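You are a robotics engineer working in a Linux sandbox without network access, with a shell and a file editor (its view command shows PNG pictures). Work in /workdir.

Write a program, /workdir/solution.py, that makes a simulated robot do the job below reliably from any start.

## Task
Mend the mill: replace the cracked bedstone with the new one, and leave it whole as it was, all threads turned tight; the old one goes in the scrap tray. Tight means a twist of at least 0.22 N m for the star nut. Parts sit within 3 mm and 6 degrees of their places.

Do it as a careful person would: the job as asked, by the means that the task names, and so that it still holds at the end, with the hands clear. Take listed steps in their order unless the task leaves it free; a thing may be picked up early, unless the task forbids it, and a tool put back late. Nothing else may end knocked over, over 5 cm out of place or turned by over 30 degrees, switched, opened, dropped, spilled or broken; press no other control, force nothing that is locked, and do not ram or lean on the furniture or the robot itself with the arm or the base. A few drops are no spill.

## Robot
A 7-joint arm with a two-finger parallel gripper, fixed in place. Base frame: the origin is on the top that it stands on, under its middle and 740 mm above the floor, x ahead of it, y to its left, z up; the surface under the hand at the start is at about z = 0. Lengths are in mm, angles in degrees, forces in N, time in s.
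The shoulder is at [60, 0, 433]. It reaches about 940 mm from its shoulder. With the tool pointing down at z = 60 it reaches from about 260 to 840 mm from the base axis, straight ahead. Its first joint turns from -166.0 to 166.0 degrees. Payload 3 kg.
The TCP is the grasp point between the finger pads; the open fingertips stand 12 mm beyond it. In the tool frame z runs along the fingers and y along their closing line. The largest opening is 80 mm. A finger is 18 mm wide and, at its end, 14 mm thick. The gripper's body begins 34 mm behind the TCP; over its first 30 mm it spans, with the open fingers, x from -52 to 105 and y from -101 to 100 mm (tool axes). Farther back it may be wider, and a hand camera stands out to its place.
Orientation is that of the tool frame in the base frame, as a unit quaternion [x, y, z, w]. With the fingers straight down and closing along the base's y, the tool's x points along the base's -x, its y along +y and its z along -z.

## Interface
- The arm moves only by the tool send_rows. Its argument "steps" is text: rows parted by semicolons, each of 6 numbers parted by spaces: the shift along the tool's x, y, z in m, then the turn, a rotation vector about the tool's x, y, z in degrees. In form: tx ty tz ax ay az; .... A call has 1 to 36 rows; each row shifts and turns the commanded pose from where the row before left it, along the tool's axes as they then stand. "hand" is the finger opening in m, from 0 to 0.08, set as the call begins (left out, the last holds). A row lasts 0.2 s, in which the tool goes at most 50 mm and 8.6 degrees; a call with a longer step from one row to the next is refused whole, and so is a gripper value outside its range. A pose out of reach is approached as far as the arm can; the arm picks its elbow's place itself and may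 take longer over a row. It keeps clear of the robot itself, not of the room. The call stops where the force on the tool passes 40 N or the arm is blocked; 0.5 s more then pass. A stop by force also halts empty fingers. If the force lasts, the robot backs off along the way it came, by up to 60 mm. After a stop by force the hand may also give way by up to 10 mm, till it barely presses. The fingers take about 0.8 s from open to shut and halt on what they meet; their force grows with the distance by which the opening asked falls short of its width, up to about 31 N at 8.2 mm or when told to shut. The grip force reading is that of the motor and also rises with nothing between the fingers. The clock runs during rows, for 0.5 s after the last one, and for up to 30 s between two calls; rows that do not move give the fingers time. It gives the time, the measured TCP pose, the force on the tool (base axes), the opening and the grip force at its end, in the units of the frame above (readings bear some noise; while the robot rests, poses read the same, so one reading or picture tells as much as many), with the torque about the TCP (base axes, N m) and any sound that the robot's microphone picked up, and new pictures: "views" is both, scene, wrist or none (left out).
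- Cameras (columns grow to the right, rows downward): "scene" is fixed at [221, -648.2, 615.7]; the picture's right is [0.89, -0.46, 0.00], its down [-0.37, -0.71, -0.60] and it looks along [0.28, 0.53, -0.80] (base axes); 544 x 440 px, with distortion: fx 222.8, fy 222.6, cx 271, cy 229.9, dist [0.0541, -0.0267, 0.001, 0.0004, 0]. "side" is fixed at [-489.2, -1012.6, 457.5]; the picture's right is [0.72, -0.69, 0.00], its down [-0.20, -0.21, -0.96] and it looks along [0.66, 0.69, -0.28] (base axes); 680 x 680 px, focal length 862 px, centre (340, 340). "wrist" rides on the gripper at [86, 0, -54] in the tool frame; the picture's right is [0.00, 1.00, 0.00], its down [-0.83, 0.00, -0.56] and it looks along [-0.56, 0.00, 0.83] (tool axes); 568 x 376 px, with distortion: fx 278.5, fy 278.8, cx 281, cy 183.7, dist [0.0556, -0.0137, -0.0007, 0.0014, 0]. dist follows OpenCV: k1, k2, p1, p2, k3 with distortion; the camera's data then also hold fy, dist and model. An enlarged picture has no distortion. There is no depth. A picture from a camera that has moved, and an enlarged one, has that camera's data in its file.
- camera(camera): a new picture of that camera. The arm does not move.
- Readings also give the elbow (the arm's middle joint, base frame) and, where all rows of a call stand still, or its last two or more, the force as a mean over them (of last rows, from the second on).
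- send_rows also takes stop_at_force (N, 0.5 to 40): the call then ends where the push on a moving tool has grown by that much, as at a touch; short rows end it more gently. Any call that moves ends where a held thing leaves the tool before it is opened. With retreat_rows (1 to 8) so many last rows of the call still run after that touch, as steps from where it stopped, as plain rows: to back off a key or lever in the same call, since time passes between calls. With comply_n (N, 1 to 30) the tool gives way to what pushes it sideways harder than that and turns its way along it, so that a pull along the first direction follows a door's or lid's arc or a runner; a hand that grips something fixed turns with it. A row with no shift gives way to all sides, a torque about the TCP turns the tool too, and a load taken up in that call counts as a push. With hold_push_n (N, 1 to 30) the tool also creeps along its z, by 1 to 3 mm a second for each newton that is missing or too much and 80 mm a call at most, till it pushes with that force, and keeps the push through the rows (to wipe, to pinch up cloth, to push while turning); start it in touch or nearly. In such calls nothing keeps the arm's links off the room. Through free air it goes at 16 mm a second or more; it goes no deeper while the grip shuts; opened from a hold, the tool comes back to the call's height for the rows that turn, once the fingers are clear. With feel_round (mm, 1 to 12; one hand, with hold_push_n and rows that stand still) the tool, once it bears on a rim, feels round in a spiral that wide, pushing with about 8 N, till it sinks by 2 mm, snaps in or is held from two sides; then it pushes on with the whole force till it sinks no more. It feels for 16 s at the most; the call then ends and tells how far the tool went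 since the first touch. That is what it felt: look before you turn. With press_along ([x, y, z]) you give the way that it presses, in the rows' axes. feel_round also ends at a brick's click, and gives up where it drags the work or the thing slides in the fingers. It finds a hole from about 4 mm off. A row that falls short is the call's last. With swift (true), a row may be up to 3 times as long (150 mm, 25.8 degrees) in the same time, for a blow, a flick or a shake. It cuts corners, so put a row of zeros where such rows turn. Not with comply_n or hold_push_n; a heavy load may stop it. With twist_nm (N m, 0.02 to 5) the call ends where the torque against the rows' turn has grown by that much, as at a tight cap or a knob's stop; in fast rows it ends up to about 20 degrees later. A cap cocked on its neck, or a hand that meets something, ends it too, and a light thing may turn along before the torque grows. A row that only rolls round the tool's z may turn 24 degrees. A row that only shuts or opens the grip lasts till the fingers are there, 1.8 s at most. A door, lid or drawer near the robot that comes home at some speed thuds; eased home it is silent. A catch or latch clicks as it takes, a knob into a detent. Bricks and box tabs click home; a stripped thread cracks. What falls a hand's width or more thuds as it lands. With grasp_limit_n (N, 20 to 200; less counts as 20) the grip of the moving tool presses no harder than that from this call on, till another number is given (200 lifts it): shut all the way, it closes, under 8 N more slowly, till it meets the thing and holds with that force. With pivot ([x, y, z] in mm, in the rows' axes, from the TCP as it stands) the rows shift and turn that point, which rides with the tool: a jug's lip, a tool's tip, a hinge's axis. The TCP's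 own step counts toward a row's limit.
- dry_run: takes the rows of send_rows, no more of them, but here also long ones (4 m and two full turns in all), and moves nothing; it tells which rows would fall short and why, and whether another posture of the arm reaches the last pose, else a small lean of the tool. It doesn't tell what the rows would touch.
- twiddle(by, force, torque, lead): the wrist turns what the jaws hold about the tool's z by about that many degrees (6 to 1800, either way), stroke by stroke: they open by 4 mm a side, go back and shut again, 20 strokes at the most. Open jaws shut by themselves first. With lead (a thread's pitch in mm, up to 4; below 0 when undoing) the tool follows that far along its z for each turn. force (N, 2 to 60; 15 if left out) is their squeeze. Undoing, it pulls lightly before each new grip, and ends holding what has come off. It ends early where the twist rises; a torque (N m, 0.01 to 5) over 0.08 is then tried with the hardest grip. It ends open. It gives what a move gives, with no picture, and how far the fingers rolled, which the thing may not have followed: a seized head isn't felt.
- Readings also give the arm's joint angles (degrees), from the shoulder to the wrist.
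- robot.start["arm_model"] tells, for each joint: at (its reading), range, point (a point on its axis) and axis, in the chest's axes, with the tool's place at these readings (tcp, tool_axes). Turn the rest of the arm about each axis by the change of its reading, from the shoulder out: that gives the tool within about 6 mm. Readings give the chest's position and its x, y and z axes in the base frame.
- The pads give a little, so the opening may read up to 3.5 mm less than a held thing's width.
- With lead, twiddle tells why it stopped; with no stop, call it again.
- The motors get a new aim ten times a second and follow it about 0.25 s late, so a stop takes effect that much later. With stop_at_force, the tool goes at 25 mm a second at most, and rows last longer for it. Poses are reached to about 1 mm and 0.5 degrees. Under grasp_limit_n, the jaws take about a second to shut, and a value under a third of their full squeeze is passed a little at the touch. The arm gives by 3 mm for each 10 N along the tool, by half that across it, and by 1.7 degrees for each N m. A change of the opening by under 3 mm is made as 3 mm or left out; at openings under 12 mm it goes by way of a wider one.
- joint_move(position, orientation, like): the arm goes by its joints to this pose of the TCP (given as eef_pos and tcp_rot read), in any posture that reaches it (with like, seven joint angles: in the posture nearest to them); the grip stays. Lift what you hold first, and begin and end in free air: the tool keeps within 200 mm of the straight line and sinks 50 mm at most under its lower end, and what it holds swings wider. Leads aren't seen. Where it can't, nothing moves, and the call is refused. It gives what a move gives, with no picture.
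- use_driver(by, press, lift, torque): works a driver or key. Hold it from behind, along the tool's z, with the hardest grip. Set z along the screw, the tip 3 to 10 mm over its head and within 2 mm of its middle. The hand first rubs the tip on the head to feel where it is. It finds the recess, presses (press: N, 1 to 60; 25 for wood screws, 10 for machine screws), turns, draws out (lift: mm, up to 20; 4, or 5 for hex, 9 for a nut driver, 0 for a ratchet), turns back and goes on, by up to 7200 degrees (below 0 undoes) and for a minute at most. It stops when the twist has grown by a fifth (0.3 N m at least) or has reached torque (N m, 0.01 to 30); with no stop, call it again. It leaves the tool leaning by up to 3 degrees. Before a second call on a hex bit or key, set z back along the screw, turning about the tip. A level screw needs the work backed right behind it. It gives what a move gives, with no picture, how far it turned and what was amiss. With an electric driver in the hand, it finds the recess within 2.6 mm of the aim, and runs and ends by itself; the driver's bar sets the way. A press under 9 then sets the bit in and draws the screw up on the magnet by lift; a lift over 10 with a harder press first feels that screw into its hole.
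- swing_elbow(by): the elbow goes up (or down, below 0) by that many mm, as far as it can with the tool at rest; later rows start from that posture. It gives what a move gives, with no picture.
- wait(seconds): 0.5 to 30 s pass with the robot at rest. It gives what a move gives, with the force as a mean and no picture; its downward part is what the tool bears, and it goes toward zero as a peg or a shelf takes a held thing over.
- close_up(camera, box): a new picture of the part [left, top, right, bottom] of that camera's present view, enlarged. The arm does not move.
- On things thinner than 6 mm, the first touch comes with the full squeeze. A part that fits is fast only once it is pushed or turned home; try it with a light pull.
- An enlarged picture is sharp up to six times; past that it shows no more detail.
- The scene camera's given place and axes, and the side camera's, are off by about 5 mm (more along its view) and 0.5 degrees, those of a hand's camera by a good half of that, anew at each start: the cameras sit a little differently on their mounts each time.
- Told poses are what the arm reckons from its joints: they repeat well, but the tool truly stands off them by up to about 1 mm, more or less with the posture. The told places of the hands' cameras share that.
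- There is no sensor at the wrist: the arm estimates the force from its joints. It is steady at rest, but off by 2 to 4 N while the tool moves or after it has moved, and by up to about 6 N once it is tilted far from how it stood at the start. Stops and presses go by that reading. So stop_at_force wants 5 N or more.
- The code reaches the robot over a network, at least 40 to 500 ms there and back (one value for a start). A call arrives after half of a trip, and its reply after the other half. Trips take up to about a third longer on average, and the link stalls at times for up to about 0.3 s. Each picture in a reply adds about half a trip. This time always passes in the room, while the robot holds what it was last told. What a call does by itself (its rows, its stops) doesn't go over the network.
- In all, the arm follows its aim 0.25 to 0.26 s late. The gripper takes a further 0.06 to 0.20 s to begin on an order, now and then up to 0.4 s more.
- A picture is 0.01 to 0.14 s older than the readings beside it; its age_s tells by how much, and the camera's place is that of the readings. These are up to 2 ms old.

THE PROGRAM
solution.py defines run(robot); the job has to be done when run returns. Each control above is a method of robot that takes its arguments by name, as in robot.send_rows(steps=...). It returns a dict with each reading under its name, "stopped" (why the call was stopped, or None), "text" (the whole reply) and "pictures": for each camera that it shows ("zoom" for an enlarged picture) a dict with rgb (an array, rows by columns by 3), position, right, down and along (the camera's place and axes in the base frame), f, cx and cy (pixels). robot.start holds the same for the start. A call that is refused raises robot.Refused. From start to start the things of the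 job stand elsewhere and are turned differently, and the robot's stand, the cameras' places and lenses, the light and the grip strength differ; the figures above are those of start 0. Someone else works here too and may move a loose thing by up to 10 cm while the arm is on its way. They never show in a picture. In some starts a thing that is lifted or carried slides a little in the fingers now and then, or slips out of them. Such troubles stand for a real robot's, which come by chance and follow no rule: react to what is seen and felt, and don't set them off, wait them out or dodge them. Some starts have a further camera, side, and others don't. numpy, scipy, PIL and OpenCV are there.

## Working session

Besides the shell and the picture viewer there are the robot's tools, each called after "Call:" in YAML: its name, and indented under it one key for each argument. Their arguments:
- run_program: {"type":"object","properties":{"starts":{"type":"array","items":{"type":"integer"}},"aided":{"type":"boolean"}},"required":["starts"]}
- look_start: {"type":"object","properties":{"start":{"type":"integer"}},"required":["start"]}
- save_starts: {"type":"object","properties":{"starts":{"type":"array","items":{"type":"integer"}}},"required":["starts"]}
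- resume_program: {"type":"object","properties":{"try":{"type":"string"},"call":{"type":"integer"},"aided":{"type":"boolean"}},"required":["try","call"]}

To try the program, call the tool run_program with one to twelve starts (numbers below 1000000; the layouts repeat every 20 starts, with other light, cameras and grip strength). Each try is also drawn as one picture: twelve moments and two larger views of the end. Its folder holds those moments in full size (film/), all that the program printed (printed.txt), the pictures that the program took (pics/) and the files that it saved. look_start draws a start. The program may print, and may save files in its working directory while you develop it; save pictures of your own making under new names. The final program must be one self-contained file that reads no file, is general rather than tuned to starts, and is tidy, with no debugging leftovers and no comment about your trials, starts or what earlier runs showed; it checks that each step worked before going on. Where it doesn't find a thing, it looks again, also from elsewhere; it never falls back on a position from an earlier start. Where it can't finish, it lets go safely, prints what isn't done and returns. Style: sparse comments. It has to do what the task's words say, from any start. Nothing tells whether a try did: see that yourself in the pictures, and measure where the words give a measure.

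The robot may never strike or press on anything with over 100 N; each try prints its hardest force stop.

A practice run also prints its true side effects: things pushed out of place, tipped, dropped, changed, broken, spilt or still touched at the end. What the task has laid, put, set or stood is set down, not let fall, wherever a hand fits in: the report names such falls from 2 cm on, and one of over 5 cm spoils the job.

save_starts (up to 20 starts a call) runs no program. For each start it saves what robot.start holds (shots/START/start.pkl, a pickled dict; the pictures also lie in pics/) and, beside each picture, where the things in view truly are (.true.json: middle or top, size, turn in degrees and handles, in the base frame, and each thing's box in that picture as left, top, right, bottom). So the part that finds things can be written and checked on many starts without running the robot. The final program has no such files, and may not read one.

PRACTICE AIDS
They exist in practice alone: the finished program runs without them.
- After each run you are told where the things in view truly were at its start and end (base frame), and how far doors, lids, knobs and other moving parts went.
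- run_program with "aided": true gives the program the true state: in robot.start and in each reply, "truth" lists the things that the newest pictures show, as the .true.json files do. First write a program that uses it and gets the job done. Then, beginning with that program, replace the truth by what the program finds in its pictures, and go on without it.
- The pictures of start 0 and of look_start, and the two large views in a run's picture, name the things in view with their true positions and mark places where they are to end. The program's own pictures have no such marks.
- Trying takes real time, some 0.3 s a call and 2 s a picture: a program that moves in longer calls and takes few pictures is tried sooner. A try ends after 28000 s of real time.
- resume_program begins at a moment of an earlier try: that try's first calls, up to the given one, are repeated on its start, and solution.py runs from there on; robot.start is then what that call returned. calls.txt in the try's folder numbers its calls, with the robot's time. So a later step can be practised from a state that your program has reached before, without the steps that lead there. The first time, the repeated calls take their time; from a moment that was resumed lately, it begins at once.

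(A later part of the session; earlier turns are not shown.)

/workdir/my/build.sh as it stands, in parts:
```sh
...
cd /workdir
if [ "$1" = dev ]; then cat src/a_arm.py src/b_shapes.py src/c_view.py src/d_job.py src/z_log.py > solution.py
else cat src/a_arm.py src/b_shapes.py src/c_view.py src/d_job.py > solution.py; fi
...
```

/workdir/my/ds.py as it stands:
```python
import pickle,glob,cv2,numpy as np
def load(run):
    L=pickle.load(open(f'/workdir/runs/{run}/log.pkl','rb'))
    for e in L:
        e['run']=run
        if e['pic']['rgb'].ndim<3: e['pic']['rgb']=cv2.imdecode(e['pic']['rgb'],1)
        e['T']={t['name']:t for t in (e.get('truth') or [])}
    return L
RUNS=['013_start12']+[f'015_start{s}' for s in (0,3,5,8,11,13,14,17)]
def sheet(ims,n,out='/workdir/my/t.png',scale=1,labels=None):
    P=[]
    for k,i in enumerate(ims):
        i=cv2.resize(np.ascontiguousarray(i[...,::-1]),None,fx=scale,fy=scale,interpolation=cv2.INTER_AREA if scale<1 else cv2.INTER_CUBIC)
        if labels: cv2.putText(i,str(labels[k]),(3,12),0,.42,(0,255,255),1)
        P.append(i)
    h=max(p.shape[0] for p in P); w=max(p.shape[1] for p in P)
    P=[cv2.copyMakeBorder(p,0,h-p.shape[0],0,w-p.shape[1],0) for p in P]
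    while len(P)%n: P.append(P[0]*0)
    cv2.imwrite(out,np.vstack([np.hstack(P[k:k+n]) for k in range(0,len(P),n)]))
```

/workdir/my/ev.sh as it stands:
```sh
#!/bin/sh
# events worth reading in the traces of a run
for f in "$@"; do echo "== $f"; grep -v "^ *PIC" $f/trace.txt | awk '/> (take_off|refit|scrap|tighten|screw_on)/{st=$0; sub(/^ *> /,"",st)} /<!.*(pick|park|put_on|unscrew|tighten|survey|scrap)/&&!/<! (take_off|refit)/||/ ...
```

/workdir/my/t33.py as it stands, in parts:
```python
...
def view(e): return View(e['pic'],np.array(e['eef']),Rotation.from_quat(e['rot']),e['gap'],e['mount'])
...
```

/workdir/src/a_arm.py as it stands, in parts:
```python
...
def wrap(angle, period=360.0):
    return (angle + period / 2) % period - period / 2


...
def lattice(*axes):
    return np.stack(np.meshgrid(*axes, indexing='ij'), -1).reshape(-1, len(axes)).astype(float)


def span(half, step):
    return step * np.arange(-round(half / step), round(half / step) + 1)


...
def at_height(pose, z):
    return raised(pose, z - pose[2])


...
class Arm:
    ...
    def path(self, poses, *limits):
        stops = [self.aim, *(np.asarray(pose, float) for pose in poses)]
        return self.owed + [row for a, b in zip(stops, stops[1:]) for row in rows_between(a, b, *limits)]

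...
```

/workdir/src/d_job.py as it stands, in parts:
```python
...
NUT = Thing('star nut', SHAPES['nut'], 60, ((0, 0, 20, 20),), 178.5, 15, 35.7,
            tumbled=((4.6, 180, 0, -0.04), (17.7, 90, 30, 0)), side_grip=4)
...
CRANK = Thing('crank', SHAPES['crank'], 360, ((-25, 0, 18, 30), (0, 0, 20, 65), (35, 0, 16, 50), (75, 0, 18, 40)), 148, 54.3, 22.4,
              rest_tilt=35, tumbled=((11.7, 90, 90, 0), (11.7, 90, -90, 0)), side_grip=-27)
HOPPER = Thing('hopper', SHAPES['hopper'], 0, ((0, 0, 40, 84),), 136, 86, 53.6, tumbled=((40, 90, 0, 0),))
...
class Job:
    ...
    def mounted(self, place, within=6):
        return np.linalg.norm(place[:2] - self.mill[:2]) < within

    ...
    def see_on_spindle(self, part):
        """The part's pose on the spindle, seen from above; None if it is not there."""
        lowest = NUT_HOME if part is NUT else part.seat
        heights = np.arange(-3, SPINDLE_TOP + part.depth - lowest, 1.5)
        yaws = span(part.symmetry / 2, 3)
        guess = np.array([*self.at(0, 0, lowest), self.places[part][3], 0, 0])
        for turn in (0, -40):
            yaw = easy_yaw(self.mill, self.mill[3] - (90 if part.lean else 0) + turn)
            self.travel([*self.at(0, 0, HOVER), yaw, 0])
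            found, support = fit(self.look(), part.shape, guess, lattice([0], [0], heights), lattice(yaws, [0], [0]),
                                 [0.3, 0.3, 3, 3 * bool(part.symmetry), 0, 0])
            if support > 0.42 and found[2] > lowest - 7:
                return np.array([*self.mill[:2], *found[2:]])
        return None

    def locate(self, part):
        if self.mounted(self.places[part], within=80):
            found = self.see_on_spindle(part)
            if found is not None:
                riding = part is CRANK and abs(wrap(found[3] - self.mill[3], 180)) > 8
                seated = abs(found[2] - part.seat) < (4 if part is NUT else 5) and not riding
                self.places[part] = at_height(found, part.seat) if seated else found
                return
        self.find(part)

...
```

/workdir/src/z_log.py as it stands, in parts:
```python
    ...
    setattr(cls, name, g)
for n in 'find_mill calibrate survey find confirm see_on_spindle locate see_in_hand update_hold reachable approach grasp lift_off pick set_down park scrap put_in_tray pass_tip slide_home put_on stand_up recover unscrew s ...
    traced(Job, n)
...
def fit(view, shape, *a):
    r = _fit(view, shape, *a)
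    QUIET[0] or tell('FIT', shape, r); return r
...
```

Call:
run_program:
  starts: [300,301,302,303,304,305,306,307,308,309,310,311]
  aided: false

```text
start 300: the program ran to its end; ended at 852 s after 421 calls; force stops 0; side effects: none; picture: runs/043_start300/film.png
truly, at the start (base frame, mm): new bedstone middle [43.0, -472.0, 9.0], turned 65.0 degrees; runner stone middle [158.0, -350.0, 81.0], turned -90.0 degrees; mill hopper middle [158.0, -350.0, 92.0], turned -90.0 degrees; mill crank middle [158.0, -387.0, 132.0], turned -90.0 degrees; brass collar middle [158.0, -350.0, 150.0], turned -90.0 degrees; star nut middle [158.0, -350.0, 164.0], turned -90.0 degrees; scrap tray top [165.0, -588.0, 4.0], turned 97.0 degrees; leaflet middle [385.0, -441.0, 133.0], turned -95.0 degrees
truly, at the end (base frame, mm): new bedstone middle [158.0, -350.0, 64.0], turned 90.0 degrees; runner stone middle [158.0, -350.0, 82.0], turned -90.0 degrees; mill hopper middle [158.0, -350.0, 92.0], turned -91.0 degrees; mill crank middle [158.0, -386.0, 132.0], turned -90.0 degrees; brass collar middle [158.0, -350.0, 150.0], turned -90.0 degrees; star nut middle [158.0, -350.0, 164.0], turned -106.0 degrees; cracked bedstone middle [167.0, -588.0, 13.0], turned -38.0 degrees; scrap tray top [165.0, -588.0, 4.0], turned 97.0 degrees; leaflet middle [385.0, -441.0, 133.0], turned -95.0 degrees; scrap tray middle [165.0, -588.0, 13.0], turned 97.0 degrees
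The mill is mended.

start 301: the program ran to its end; ended at 752 s after 412 calls; force stops 0; side effects: none; picture: runs/043_start301/film.png
truly, at the start (base frame, mm): new bedstone middle [668.0, 52.0, 9.0], turned -93.0 degrees; mill hopper middle [500.0, 158.0, 92.0], turned 0.0 degrees; mill crank middle [537.0, 158.0, 132.0], turned 0.0 degrees; brass collar middle [500.0, 158.0, 150.0], turned 0.0 degrees; star nut middle [500.0, 158.0, 164.0], turned 0.0 degrees; scrap tray top [810.0, 138.0, 4.0], turned 0.0 degrees; leaflet middle [434.0, 439.0, 133.0], turned 8.0 degrees; peg board middle [210.0, 228.0, 27.0], turned 0.0 degrees
truly, at the end (base frame, mm): new bedstone middle [500.0, 158.0, 64.0], turned -89.0 degrees; runner stone middle [499.0, 158.0, 82.0], turned 180.0 degrees; mill hopper middle [498.0, 158.0, 92.0], turned 0.0 degrees; mill crank middle [536.0, 158.0, 132.0], turned -1.0 degrees; brass collar middle [499.0, 158.0, 150.0], turned -14.0 degrees; star nut middle [500.0, 158.0, 164.0], turned -19.0 degrees; cracked bedstone middle [807.0, 140.0, 13.0], turned -45.0 degrees; scrap tray top [810.0, 139.0, 4.0], turned 0.0 degrees; leaflet middle [434.0, 439.0, 133.0], turned 8.0 degrees; peg board middle [210.0, 228.0, 27.0], turned 0.0 degrees; scrap tray middle [810.0, 139.0, 13.0], turned 0.0 degrees
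The mill is mended.

start 302: the program ran to its end; ended at 860 s after 432 calls; force stops 0; side effects: none; picture: runs/043_start302/film.png
truly, at the start (base frame, mm): new bedstone middle [647.0, 8.0, 9.0], turned 52.0 degrees; mill hopper middle [550.0, 108.0, 92.0], turned 0.0 degrees; mill crank middle [587.0, 108.0, 132.0], turned 0.0 degrees; brass collar middle [550.0, 108.0, 150.0], turned 0.0 degrees; star nut middle [550.0, 108.0, 164.0], turned 0.0 degrees; scrap tray top [788.0, 81.0, 4.0], turned 144.0 degrees
truly, at the end (base frame, mm): new bedstone middle [550.0, 108.0, 64.0], turned 90.0 degrees; runner stone middle [550.0, 109.0, 82.0], turned 180.0 degrees; mill hopper middle [551.0, 108.0, 92.0], turned 0.0 degrees; mill crank middle [586.0, 108.0, 132.0], turned 0.0 degrees; brass collar middle [549.0, 108.0, 150.0], turned 6.0 degrees; star nut middle [550.0, 108.0, 164.0], turned -76.0 degrees; cracked bedstone middle [803.0, 84.0, 13.0], turned -174.0 degrees; scrap tray top [790.0, 82.0, 4.0], turned 144.0 degrees; leaflet middle [516.0, 364.0, 133.0], turned 2.0 degrees; scrap tray middle [790.0, 82.0, 13.0], turned 144.0 degrees; peg board middle [260.0, 178.0, 27.0], turned 0.0 degrees
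The mill is mended.

start 303: the program ran to its end; ended at 776 s after 437 calls; force stops 0; side effects: none; picture: runs/043_start303/film.png
truly, at the start (base frame, mm): new bedstone middle [500.0, 339.0, 9.0], turned 65.0 degrees; runner stone middle [400.0, 258.0, 81.0], turned 0.0 degrees; mill hopper middle [400.0, 258.0, 92.0], turned 0.0 degrees; mill crank middle [436.0, 258.0, 132.0], turned 0.0 degrees; brass collar middle [400.0, 258.0, 150.0], turned 0.0 degrees; star nut middle [400.0, 258.0, 164.0], turned 0.0 degrees; scrap tray top [710.0, 238.0, 4.0], turned 0.0 degrees; scrap tray middle [710.0, 238.0, 13.0], turned 0.0 degrees
truly, at the end (base frame, mm): new bedstone middle [400.0, 258.0, 64.0], turned 0.0 degrees; runner stone middle [400.0, 258.0, 82.0], turned 0.0 degrees; mill hopper middle [399.0, 258.0, 92.0], turned 0.0 degrees; mill crank middle [436.0, 257.0, 132.0], turned -1.0 degrees; brass collar middle [399.0, 258.0, 150.0], turned 1.0 degrees; star nut middle [400.0, 258.0, 164.0], turned -19.0 degrees; cracked bedstone middle [708.0, 234.0, 13.0], turned -60.0 degrees; scrap tray top [710.0, 239.0, 4.0], turned 0.0 degrees; leaflet middle [496.0, 551.0, 133.0], turned 9.0 degrees; peg board middle [110.0, 328.0, 27.0], turned 0.0 degrees; scrap tray middle [710.0, 239.0, 13.0], turned 0.0 degrees
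The mill is mended.

start 304: the program ran to its end; ended at 711 s after 409 calls; force stops 0; side effects: none; picture: runs/043_start304/film.png
truly, at the start (base frame, mm): new bedstone middle [600.0, -84.0, 9.0], turned 120.0 degrees; runner stone middle [450.0, 58.0, 81.0], turned 0.0 degrees; mill hopper middle [450.0, 58.0, 92.0], turned 0.0 degrees; mill crank middle [487.0, 58.0, 132.0], turned 0.0 degrees; brass collar middle [450.0, 58.0, 150.0], turned 0.0 degrees; star nut middle [450.0, 58.0, 164.0], turned 0.0 degrees; scrap tray top [760.0, 38.0, 4.0], turned 0.0 degrees; scrap tray middle [760.0, 38.0, 13.0], turned 0.0 degrees
truly, at the end (base frame, mm): new bedstone middle [450.0, 58.0, 64.0], turned 90.0 degrees; runner stone middle [450.0, 57.0, 82.0], turned 0.0 degrees; mill hopper middle [451.0, 58.0, 92.0], turned -3.0 degrees; mill crank middle [486.0, 58.0, 132.0], turned -1.0 degrees; brass collar middle [450.0, 58.0, 150.0], turned -1.0 degrees; star nut middle [450.0, 58.0, 164.0], turned -16.0 degrees; cracked bedstone middle [759.0, 40.0, 13.0], turned -45.0 degrees; scrap tray top [762.0, 39.0, 4.0], turned 0.0 degrees; leaflet middle [416.0, 351.0, 133.0], turned 11.0 degrees; peg board middle [160.0, 128.0, 27.0], turned 0.0 degrees; scrap tray middle [762.0, 39.0, 13.0], turned 0.0 degrees
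The mill is mended.

start 305: the program ran to its end; ended at 764 s after 470 calls; force stops 0; side effects: none; picture: runs/043_start305/film.png
truly, at the start (base frame, mm): new bedstone middle [497.0, -553.0, 9.0], turned 37.0 degrees; runner stone middle [465.0, -313.0, 81.0], turned -45.0 degrees; mill hopper middle [465.0, -313.0, 92.0], turned -45.0 degrees; mill crank middle [491.0, -339.0, 132.0], turned -45.0 degrees; brass collar middle [465.0, -313.0, 150.0], turned -45.0 degrees; star nut middle [465.0, -313.0, 164.0], turned -45.0 degrees; scrap tray top [670.0, -546.0, 4.0], turned -45.0 degrees
truly, at the end (base frame, mm): new bedstone middle [465.0, -313.0, 64.0], turned -45.0 degrees; runner stone middle [465.0, -312.0, 82.0], turned -45.0 degrees; mill hopper middle [465.0, -312.0, 92.0], turned -44.0 degrees; mill crank middle [490.0, -339.0, 132.0], turned -46.0 degrees; brass collar middle [465.0, -313.0, 150.0], turned -47.0 degrees; star nut middle [465.0, -313.0, 164.0], turned -8.0 degrees; cracked bedstone middle [667.0, -544.0, 13.0], turned -75.0 degrees; scrap tray top [671.0, -546.0, 4.0], turned -45.0 degrees; leaflet middle [576.0, -88.0, 133.0], turned -45.0 degrees; peg board middle [310.0, -58.0, 27.0], turned -45.0 degrees; scrap tray middle [671.0, -546.0, 13.0], turned -45.0 degrees
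The mill is mended.

start 306: the program ran to its end; ended at 690 s after 412 calls; force stops 0; side effects: none; picture: runs/043_start306/film.png
truly, at the start (base frame, mm): new bedstone middle [681.0, 5.0, 9.0], turned 130.0 degrees; runner stone middle [550.0, 158.0, 81.0], turned 0.0 degrees; mill hopper middle [550.0, 158.0, 92.0], turned 0.0 degrees; mill crank middle [587.0, 158.0, 132.0], turned 0.0 degrees; brass collar middle [550.0, 158.0, 150.0], turned 0.0 degrees; star nut middle [550.0, 158.0, 164.0], turned 0.0 degrees; scrap tray top [860.0, 138.0, 4.0], turned 0.0 degrees; leaflet middle [570.0, 409.0, 133.0], turned 2.0 degrees; peg board middle [260.0, 228.0, 27.0], turned 0.0 degrees
truly, at the end (base frame, mm): new bedstone middle [550.0, 158.0, 64.0], turned -180.0 degrees; runner stone middle [550.0, 158.0, 82.0], turned 0.0 degrees; mill hopper middle [550.0, 158.0, 92.0], turned 0.0 degrees; mill crank middle [586.0, 157.0, 132.0], turned -1.0 degrees; brass collar middle [550.0, 158.0, 150.0], turned 1.0 degrees; star nut middle [550.0, 158.0, 164.0], turned 13.0 degrees; cracked bedstone middle [859.0, 140.0, 13.0], turned -30.0 degrees; scrap tray top [861.0, 139.0, 4.0], turned 0.0 degrees; leaflet middle [570.0, 409.0, 133.0], turned 2.0 degrees; peg board middle [260.0, 228.0, 27.0], turned 0.0 degrees; scrap tray middle [861.0, 139.0, 13.0], turned 0.0 degrees
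The mill is mended.

start 307: the program ran to its end; ended at 768 s after 446 calls; force stops 0; side effects: none; picture: runs/043_start307/film.png
truly, at the start (base frame, mm): new bedstone middle [579.0, 115.0, 9.0], turned -26.0 degrees; runner stone middle [450.0, 58.0, 81.0], turned 0.0 degrees; mill hopper middle [450.0, 58.0, 92.0], turned 0.0 degrees; mill crank middle [487.0, 58.0, 132.0], turned 0.0 degrees; brass collar middle [450.0, 58.0, 150.0], turned 0.0 degrees; star nut middle [450.0, 58.0, 164.0], turned 0.0 degrees; scrap tray top [760.0, 38.0, 4.0], turned 0.0 degrees; leaflet middle [358.0, 328.0, 133.0], turned -2.0 degrees
truly, at the end (base frame, mm): new bedstone middle [450.0, 58.0, 64.0], turned -90.0 degrees; runner stone middle [450.0, 58.0, 82.0], turned 0.0 degrees; mill hopper middle [450.0, 59.0, 92.0], turned 8.0 degrees; mill crank middle [486.0, 58.0, 132.0], turned -1.0 degrees; brass collar middle [449.0, 58.0, 150.0], turned -2.0 degrees; star nut middle [450.0, 58.0, 164.0], turned -18.0 degrees; cracked bedstone middle [760.0, 39.0, 13.0], turned -45.0 degrees; scrap tray top [760.0, 38.0, 4.0], turned 0.0 degrees; leaflet middle [358.0, 328.0, 133.0], turned -2.0 degrees; peg board middle [160.0, 128.0, 27.0], turned 0.0 degrees; scrap tray middle [760.0, 38.0, 13.0], turned 0.0 degrees
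The mill is mended.

start 308: the program ran to its end; ended at 762 s after 406 calls; force stops 0; side effects: none; picture: runs/043_start308/film.png
truly, at the start (base frame, mm): new bedstone middle [736.0, 40.0, 9.0], turned 0.0 degrees; mill hopper middle [500.0, 158.0, 92.0], turned 0.0 degrees; mill crank middle [537.0, 158.0, 132.0], turned 0.0 degrees; brass collar middle [500.0, 158.0, 150.0], turned 0.0 degrees; star nut middle [500.0, 158.0, 164.0], turned 0.0 degrees; scrap tray top [710.0, 185.0, 4.0], turned 120.0 degrees
truly, at the end (base frame, mm): new bedstone middle [500.0, 158.0, 64.0], turned 0.0 degrees; runner stone middle [500.0, 158.0, 82.0], turned 0.0 degrees; mill hopper middle [499.0, 158.0, 92.0], turned 0.0 degrees; mill crank middle [536.0, 158.0, 132.0], turned 0.0 degrees; brass collar middle [500.0, 158.0, 150.0], turned 1.0 degrees; star nut middle [500.0, 158.0, 164.0], turned -17.0 degrees; cracked bedstone middle [710.0, 185.0, 13.0], turned -15.0 degrees; scrap tray top [710.0, 185.0, 4.0], turned 120.0 degrees; scrap tray middle [710.0, 185.0, 13.0], turned 120.0 degrees; leaflet middle [486.0, 468.0, 133.0], turned -10.0 degrees; peg board middle [210.0, 228.0, 27.0], turned 0.0 degrees
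The mill is mended.

start 309: the program ran to its end; ended at 822 s after 418 calls; force stops 0; side effects: none; picture: runs/043_start309/film.png
truly, at the start (base frame, mm): new bedstone middle [635.0, -14.0, 9.0], turned 142.0 degrees; runner stone middle [450.0, 108.0, 81.0], turned 0.0 degrees; mill hopper middle [450.0, 108.0, 92.0], turned 0.0 degrees; mill crank middle [487.0, 108.0, 132.0], turned 0.0 degrees; brass collar middle [450.0, 108.0, 150.0], turned 0.0 degrees; star nut middle [450.0, 108.0, 164.0], turned 0.0 degrees; scrap tray top [668.0, 127.0, 4.0], turned 152.0 degrees
truly, at the end (base frame, mm): new bedstone middle [450.0, 108.0, 64.0], turned -180.0 degrees; runner stone middle [450.0, 109.0, 82.0], turned 0.0 degrees; mill hopper middle [451.0, 108.0, 92.0], turned -3.0 degrees; mill crank middle [486.0, 108.0, 132.0], turned -1.0 degrees; brass collar middle [449.0, 108.0, 150.0], turned -1.0 degrees; star nut middle [450.0, 108.0, 164.0], turned -16.0 degrees; cracked bedstone middle [667.0, 132.0, 13.0], turned -162.0 degrees; scrap tray top [668.0, 127.0, 4.0], turned 152.0 degrees; leaflet middle [363.0, 367.0, 133.0], turned 11.0 degrees; scrap tray middle [668.0, 127.0, 13.0], turned 152.0 degrees; peg board middle [160.0, 178.0, 27.0], turned 0.0 degrees
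The mill is mended.

start 310: the program ran to its end; ended at 868 s after 411 calls; force stops 0; side effects: none; picture: runs/043_start310/film.png
truly, at the start (base frame, mm): new bedstone middle [670.0, 93.0, 9.0], turned -153.0 degrees; runner stone middle [500.0, 158.0, 81.0], turned 0.0 degrees; mill hopper middle [500.0, 158.0, 92.0], turned 0.0 degrees; mill crank middle [537.0, 158.0, 132.0], turned 0.0 degrees; brass collar middle [500.0, 158.0, 150.0], turned 0.0 degrees; star nut middle [500.0, 158.0, 164.0], turned 0.0 degrees; scrap tray top [810.0, 138.0, 4.0], turned 0.0 degrees
truly, at the end (base frame, mm): new bedstone middle [500.0, 158.0, 64.0], turned -90.0 degrees; runner stone middle [500.0, 158.0, 82.0], turned 0.0 degrees; mill hopper middle [500.0, 160.0, 92.0], turned 0.0 degrees; mill crank middle [536.0, 158.0, 132.0], turned -1.0 degrees; brass collar middle [499.0, 158.0, 150.0], turned 1.0 degrees; star nut middle [500.0, 158.0, 164.0], turned -21.0 degrees; cracked bedstone middle [810.0, 137.0, 13.0], turned -45.0 degrees; scrap tray top [811.0, 139.0, 4.0], turned 0.0 degrees; leaflet middle [570.0, 455.0, 133.0], turned 12.0 degrees; peg board middle [210.0, 228.0, 27.0], turned 0.0 degrees; scrap tray middle [811.0, 139.0, 13.0], turned 0.0 degrees
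The mill is mended.

start 311: the program ran to its end; ended at 850 s after 419 calls; force stops 0; side effects: none; picture: runs/043_start311/film.png
truly, at the start (base frame, mm): new bedstone middle [498.0, 256.0, 9.0], turned -165.0 degrees; runner stone middle [350.0, 208.0, 81.0], turned 0.0 degrees; mill hopper middle [350.0, 208.0, 92.0], turned 0.0 degrees; mill crank middle [386.0, 208.0, 132.0], turned 0.0 degrees; brass collar middle [350.0, 208.0, 150.0], turned 0.0 degrees; star nut middle [350.0, 208.0, 164.0], turned 0.0 degrees; scrap tray top [660.0, 188.0, 4.0], turned 0.0 degrees; leaflet middle [308.0, 438.0, 133.0], turned -2.0 degrees
truly, at the end (base frame, mm): new bedstone middle [350.0, 208.0, 64.0], turned 180.0 degrees; runner stone middle [350.0, 208.0, 82.0], turned 0.0 degrees; mill hopper middle [350.0, 209.0, 92.0], turned -4.0 degrees; mill crank middle [386.0, 208.0, 132.0], turned -1.0 degrees; brass collar middle [349.0, 208.0, 150.0], turned -10.0 degrees; star nut middle [350.0, 208.0, 164.0], turned 43.0 degrees; cracked bedstone middle [660.0, 186.0, 13.0], turned 121.0 degrees; scrap tray top [660.0, 188.0, 4.0], turned 0.0 degrees; leaflet middle [308.0, 438.0, 133.0], turned -2.0 degrees; peg board middle [60.0, 278.0, 27.0], turned 0.0 degrees; scrap tray middle [660.0, 188.0, 13.0], turned 0.0 degrees
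The mill is mended.
```

```bash
cd /workdir; python my/t39.py | grep "^043"; my/ev.sh runs/043_* | cut -c1-190
```

```text
043_start300 refit hopper           d 363 z 146 -> d 377 z  86 tilt   0 The mill 
043_start301 take_off runner stone  d 153 z 224 -> d 121 z  20 tilt   0 The mill 
043_start302 take_off runner stone  d 124 z 225 -> d 112 z  20 tilt   0 The mill 
043_start302 scrap                  d 239 z  37 -> d 255 z  20 tilt   0 The mill 
043_start302 refit new bedstone     d 140 z  80 -> d 141 z  20 tilt   0 The mill 
043_start307 take_off runner stone  d   1 z 194 -> d   0 z  92 tilt   0 The mill 
043_start307 refit hopper           d 325 z 146 -> d 324 z  86 tilt   0 The mill 
043_start311 refit collar           d 321 z  58 -> d 321 z  14 tilt   0 The mill 
== runs/043_start300
refit hopper: <! pick Slipped('the hopper slips out of the fingers')
refit hopper: > find hopper
== runs/043_start301
take_off runner stone: 287s step [492.0,5.3,224.1,-46.5,45.0] e [0.0,0.0,0.0] F [-1.3,-1.2,-1.7] Tz 0.0 gap 0.0 sw 3 stopped in row 9: the held thing left the tool; the commande heard: thud
take_off runner stone: <! park Slipped('the runner stone slips out of the fingers')
take_off runner stone: > find runner stone
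== runs/043_start302
take_off runner stone: 330s step [503.1,-6.6,225.0,10.4,44.7] e [0.0,0.0,0.0] F [-0.4,-1.5,-1.0] Tz -0.56 gap 0.0 sw 12 stopped in row 15: the held thing left the tool; the command heard: th
take_off runner stone: <! park Slipped('the runner stone slips out of the fingers')
take_off runner stone: > find runner stone
scrap: <! scrap Slipped('the cracked bedstone slips out of the fingers')
scrap: > find cracked bedstone
refit new bedstone: <! pick Slipped('the new bedstone slips out of the fingers')
refit new bedstone: > find new bedstone
refit runner stone: 522s roll,pause,hold_push_n,press_along,feel_round [549.4,108.3,91.3,2.4,44.9] e [0.0,0.0,0.0] F [-0.2,-1.6,1.3] Tz -0.49 gap 55.1 sw 10 stopped in row 3: it sank and bea
== runs/043_start303
refit collar: < confirm False [658.0,67.5,14.5,-45.0,0.0,0.0]
refit collar: < approach False 
refit collar: > find collar
== runs/043_start304
== runs/043_start305
refit new bedstone: < confirm False [497.6,-552.7,20.0,37.1,0.0,0.0]
refit new bedstone: < approach False 
refit new bedstone: > find new bedstone
refit new bedstone: < refit False 
== runs/043_start306
refit new bedstone: < confirm False [681.2,4.7,20.0,43.5,0.0,0.0]
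refit new bedstone: < approach False 
refit new bedstone: > find new bedstone
== runs/043_start307
take_off runner stone: <! pick Slipped('the runner stone slips out of the fingers')
refit hopper: < confirm False [441.7,-222.3,86.0,-45.0,0.0,0.0]
refit hopper: < approach False 
refit hopper: > find hopper
refit hopper: <! pick Slipped('the hopper slips out of the fingers')
refit hopper: > find hopper
== runs/043_start308
== runs/043_start309
== runs/043_start310
== runs/043_start311
refit collar: <! pick Slipped('the collar slips out of the fingers')
refit collar: > find collar
```

View /workdir/runs/043_start301/film.png

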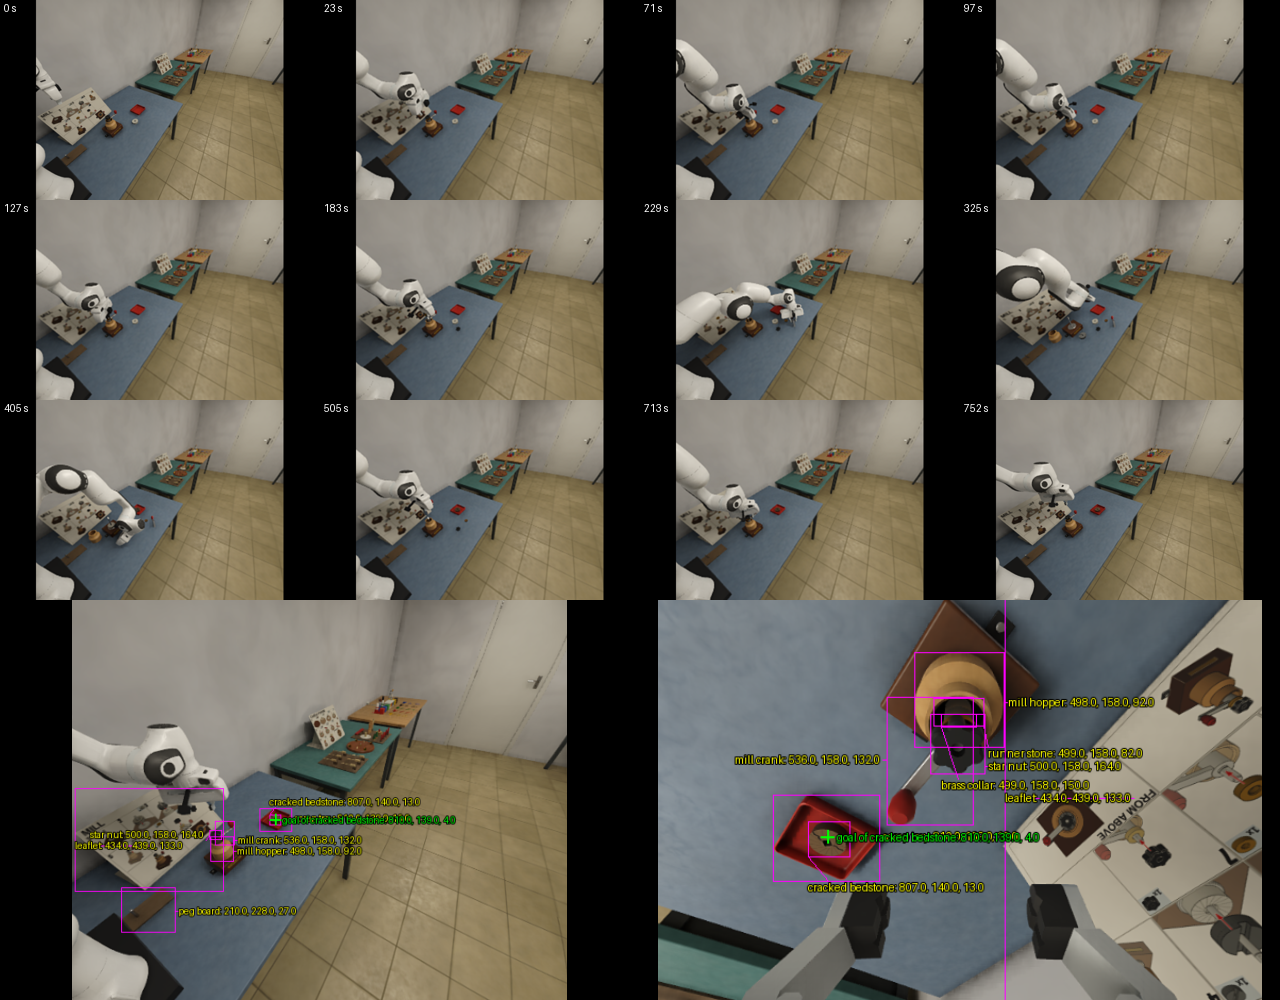

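```bash
cd /workdir && cat my/t33.py | head -30; cat my/t30.py | head -30
```

```text
import sys; sys.path.insert(0,'/workdir/my')
from ds import *
exec(''.join(open(f'/workdir/src/{f}').read() for f in ('a_arm.py','b_shapes.py','c_view.py','d_job.py')))
def view(e): return View(e['pic'],np.array(e['eef']),Rotation.from_quat(e['rot']),e['gap'],e['mount'])
if __name__=='__main__':
    ims=[]
    for run in ['038_start213','033_start139','035_start139','036_start200','036_start201','037_start221','037_start215']:
        L=load(run); Z=[e for e in L if e['tag']=='zoom']
        if run.startswith('038'): Z=[L[12],L[13]]
        elif run.startswith('033'): Z=Z[2:5:2]
        else: Z=Z[:1]
        for e in Z:
            v=view(e); m=v.foreign*(1-v.red)
            ims+=[e['pic']['rgb'],np.uint8(255*np.dstack([m]*3))]
    sheet(ims,6,scale=.4)
import pickle,time
exec(''.join(open(f'/workdir/src/{f}').read() for f in ('a_arm.py','b_shapes.py','c_view.py','d_job.py')))
T={t.name:t for t in (*STACK,OLD_STONE,NEW_STONE,TRAY)}
def job(run,i):
    s=[s for s in pickle.load(open(f'runs/{run}/snaps.pkl','rb')) if s['index']==i][0]
    j=Job.__new__(Job); j.mill=s['mill']; j.clutter=s['clutter']; j.places={T[n]:p for n,p in s['places'].items()}; return j
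if __name__=='__main__':
    j=job('036_start210',11); t=time.time()
    for p in j.grips(COLLAR)[:6]: print(p.round(),round(room(p,COLLAR.opening,j.obstacles(but=(COLLAR,))),1))
    print(time.time()-t, room(np.array([597.0,84.5,14.5,-74.9,12.0]),53,j.obstacles(but=(COLLAR,))))
```

```bash
cd /workdir && cat > my/t40.py <<'E'
import sys,glob,pickle; sys.path.insert(0,'/workdir/my')
from t33 import *
from multiprocessing import Pool
def one(run):
    out=[]
    try: S=pickle.load(open(f'runs/{run}/snaps.pkl','rb')); L=load(run)
    except Exception as e: return out
    if len(S)<2: return out
    mill=S[-1]['mill']; k=0
    for e in L:
        if e['tag']=='see_on_spindle' and e['fits'] and e['fits'][0][0]=='hopper':
            v=view(e); p0,s0=e['fits'][0][1:]
            p,s=fit(v,HOPPER.shape,np.r_[mill[:2],136,0,0,0],lattice(span(7.5,1.5),span(7.5,1.5),[0]),[[0,0,0]],[3,3,0,0,0,0])
            t={x['name']:x for x in e['truth'] or []}
            tr=None
            if 'mill hopper' in t and S[1]['mill'] is not None:
                t0={x['name']:x for x in L[0]['truth'] or []}.get('mill hopper') or {x['name']:x for x in L[2]['truth'] or []}.get('mill hopper')
                if t0: tr=np.array(t['mill hopper']['centre'])-t0['centre']
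            out.append((run,k,round(s0,2),round(p0[2],1),round(s,2),(p[:2]-mill[:2]).round(1).tolist(),round(np.linalg.norm(p[:2]-mill[:2]),1),None if tr is None else tr.tolist())); k+=1
    return out
runs=[r[5:] for r in sorted(glob.glob('runs/03[67]_*')+glob.glob('runs/04[1-3]_*'))]
R=[x for o in Pool(4).map(one,runs) for x in o]
for k in (0,1):
    X=[x for x in R if (x[1]>0)==k]; print(k,len(X),np.percentile([x[6] for x in X],[50,90,100]),np.percentile([x[2] for x in X],[0,10,50]),np.percentile([x[3] for x in X],[0,50,100]))
for x in sorted(R,key=lambda x:-x[6])[:14]: print(x)
E
python my/t40.py
```

```text
0 55 [0.3 0.5 1.2] [0.8   0.814 0.83 ] [134.2 135.3 135.9]
1 48 [0.8 1.4 1.7] [0.79 0.82 0.84] [134.8 135.4 136.1]
('043_start310', 1, np.float64(0.85), np.float64(135.1), np.float64(0.85), [0.2, 1.7], np.float64(1.7), None)
('036_start208', 1, np.float64(0.85), np.float64(135.3), np.float64(0.85), [-0.6, 1.5], np.float64(1.6), [-1.0, 2.0, 0.0])
('042_start259', 1, np.float64(0.83), np.float64(135.2), np.float64(0.83), [0.6, 1.4], np.float64(1.6), [1.0, 1.0, 0.0])
('036_start211', 1, np.float64(0.85), np.float64(135.5), np.float64(0.85), [0.6, 1.2], np.float64(1.4), [1.0, 1.0, 0.0])
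('037_start214', 1, np.float64(0.83), np.float64(135.8), np.float64(0.84), [1.1, 0.8], np.float64(1.4), [1.0, 1.0, 0.0])
('042_start258', 1, np.float64(0.86), np.float64(135.5), np.float64(0.86), [-1.1, -0.9], np.float64(1.4), [-1.0, 0.0, 0.0])
('043_start301', 1, np.float64(0.85), np.float64(135.3), np.float64(0.85), [-1.2, -0.7], np.float64(1.4), None)
('037_start213', 1, np.float64(0.84), np.float64(135.3), np.float64(0.84), [1.0, 0.7], np.float64(1.3), [1.0, 1.0, 0.0])
('037_start216', 1, np.float64(0.85), np.float64(135.5), np.float64(0.85), [1.0, -0.9], np.float64(1.3), [1.0, -1.0, 0.0])
('037_start218', 1, np.float64(0.84), np.float64(135.6), np.float64(0.84), [1.3, 0.2], np.float64(1.3), [1.0, 0.0, 0.0])
('041_start242', 1, np.float64(0.83), np.float64(135.3), np.float64(0.83), [-0.1, 1.3], np.float64(1.3), [-1.0, 2.0, 0.0])
('036_start206', 0, np.float64(0.83), np.float64(134.2), np.float64(0.82), [1.2, -0.0], np.float64(1.2), [0.0, 0.0, 0.0])
('036_start209', 1, np.float64(0.86), np.float64(135.3), np.float64(0.86), [0.9, 0.9], np.float64(1.2), [1.0, 1.0, 0.0])
('041_start240', 0, np.float64(0.83), np.float64(135.4), np.float64(0.83), [-0.5, 1.0], np.float64(1.1), [-1.0, 1.0, 0.0])
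```

```bash
cd /workdir && python - <<'E'
p='src/d_job.py'; s=open(p).read()
def rep(a,b,n=1):
    global s
    assert s.count(a)==n,(s.count(a),a); s=s.replace(a,b)
rep('''        yaws = span(part.symmetry / 2, 3)
''','''        play, yaws = span(7.5 * (part is HOPPER), 2.5), span(part.symmetry / 2, 3)
''')
rep('''guess, lattice([0], [0], heights), lattice(yaws, [0], [0]),
                                 [0.3, 0.3, 3, 3 * bool(part.symmetry), 0, 0])
            if support > 0.42 and found[2] > lowest - 7:
                return np.array([*self.mill[:2], *found[2:]])
''','''guess, lattice(play, play, heights), lattice(yaws, [0], [0]),
                                 [0.3, 0.3, 3, 3 * bool(part.symmetry), 0, 0])
            if support > 0.42 and found[2] > lowest - 7:
                return found
''')
rep('''                riding = part is CRANK and abs(wrap(found[3] - self.mill[3], 180)) > 8
                seated = abs(found[2] - part.seat) < (4 if part is NUT else 5) and not riding
                self.places[part] = at_height(found, part.seat) if seated else found
''','''                riding = part is CRANK and abs(wrap(found[3] - self.mill[3], 180)) > 8
                astray = part is HOPPER and not self.mounted(found, within=3)
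                seated = abs(found[2] - part.seat) < (4 if part is NUT else 5) and not riding and not astray
                self.places[part] = np.array([*self.mill[:2], part.seat if seated else found[2], *found[3:]])
''')
open(p,'w').write(s)
E
sed -i 's/p,s=fit(v,HOPPER.shape,np.r_\[mill\[:2\],136,0,0,0\],lattice(span(7.5,1.5),span(7.5,1.5),\[0\]),\[\[0,0,0\]\],\[3,3,0,0,0,0\])/p,s=fit(v,HOPPER.shape,np.r_[mill[:2],136,0,0,0],lattice(span(7.5,2.5),span(7.5,2.5),np.arange(-3,118,1.5)),[[0,0,0]],[.3,.3,3,0,0,0]); p0=p/' my/t40.py; time python my/t40.py | sed 's/np.float64//g' | head -8; awk 'length>130' src/a_arm.py src/b_shapes.py src/c_view.py src/d_job.py | wc -l; awk 'length>140' src/a_arm.py src/b_shapes.py src/c_view.py src/d_job.py | wc -l
```

```text
0 55 [0.3 0.5 1.7] [0.8   0.814 0.83 ] [133.8 135.4 135.9]
1 48 [0.8 1.5 1.8] [0.79 0.82 0.84] [134.8 135.3 136.1]
('043_start310', 1, (0.85), (135.1), (0.85), [0.4, 1.8], (1.8), None)
('036_start206', 0, (0.83), (133.8), (0.83), [1.7, -0.0], (1.7), [0.0, 0.0, 0.0])
('042_start259', 1, (0.83), (135.1), (0.83), [0.9, 1.5], (1.7), [1.0, 1.0, 0.0])
('036_start208', 1, (0.85), (135.2), (0.85), [-0.4, 1.6], (1.6), [-1.0, 2.0, 0.0])
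('036_start211', 1, (0.85), (135.0), (0.85), [1.0, 1.3], (1.6), [1.0, 1.0, 0.0])
('037_start213', 1, (0.84), (135.3), (0.84), [1.2, 0.9], (1.5), [1.0, 1.0, 0.0])
21
9
real	0m22.039s
user	0m36.448s
sys	0m5.589s
```

```bash
cd /workdir && sed -e "s/e\['fits'\]\[0\]\[0\]=='hopper'/e['fits'][0][0]=='runner'/" -e "s/out.append((run,k,round(s0,2)/s0=s; out.append((run,k,round(s0,2)/" -e "s/\[0,10,50\]/[50,90,100]/" my/t40.py > my/t41.py && python my/t41.py | head -2; awk 'length>130 {print FILENAME": "FNR": "length}' src/a_arm.py src/b_shapes.py src/c_view.py src/d_job.py
```

```text
0 53 [10.  11.3 11.4] [0.16 0.19 0.21] [130.7 134.3 150.5]
1 58 [ 9.7 11.2 11.5] [0.16  0.203 0.27 ] [130.1 134.6 152.7]
src/a_arm.py: 232: 136
src/b_shapes.py: 60: 143
src/b_shapes.py: 92: 151
src/c_view.py: 93: 133
src/d_job.py: 15: 132
src/d_job.py: 30: 131
src/d_job.py: 74: 145
src/d_job.py: 77: 164
src/d_job.py: 140: 142
src/d_job.py: 272: 141
src/d_job.py: 287: 135
src/d_job.py: 331: 136
src/d_job.py: 387: 137
src/d_job.py: 421: 140
src/d_job.py: 437: 143
src/d_job.py: 526: 133
src/d_job.py: 535: 151
src/d_job.py: 552: 139
src/d_job.py: 581: 131
src/d_job.py: 597: 132
src/d_job.py: 637: 146
```

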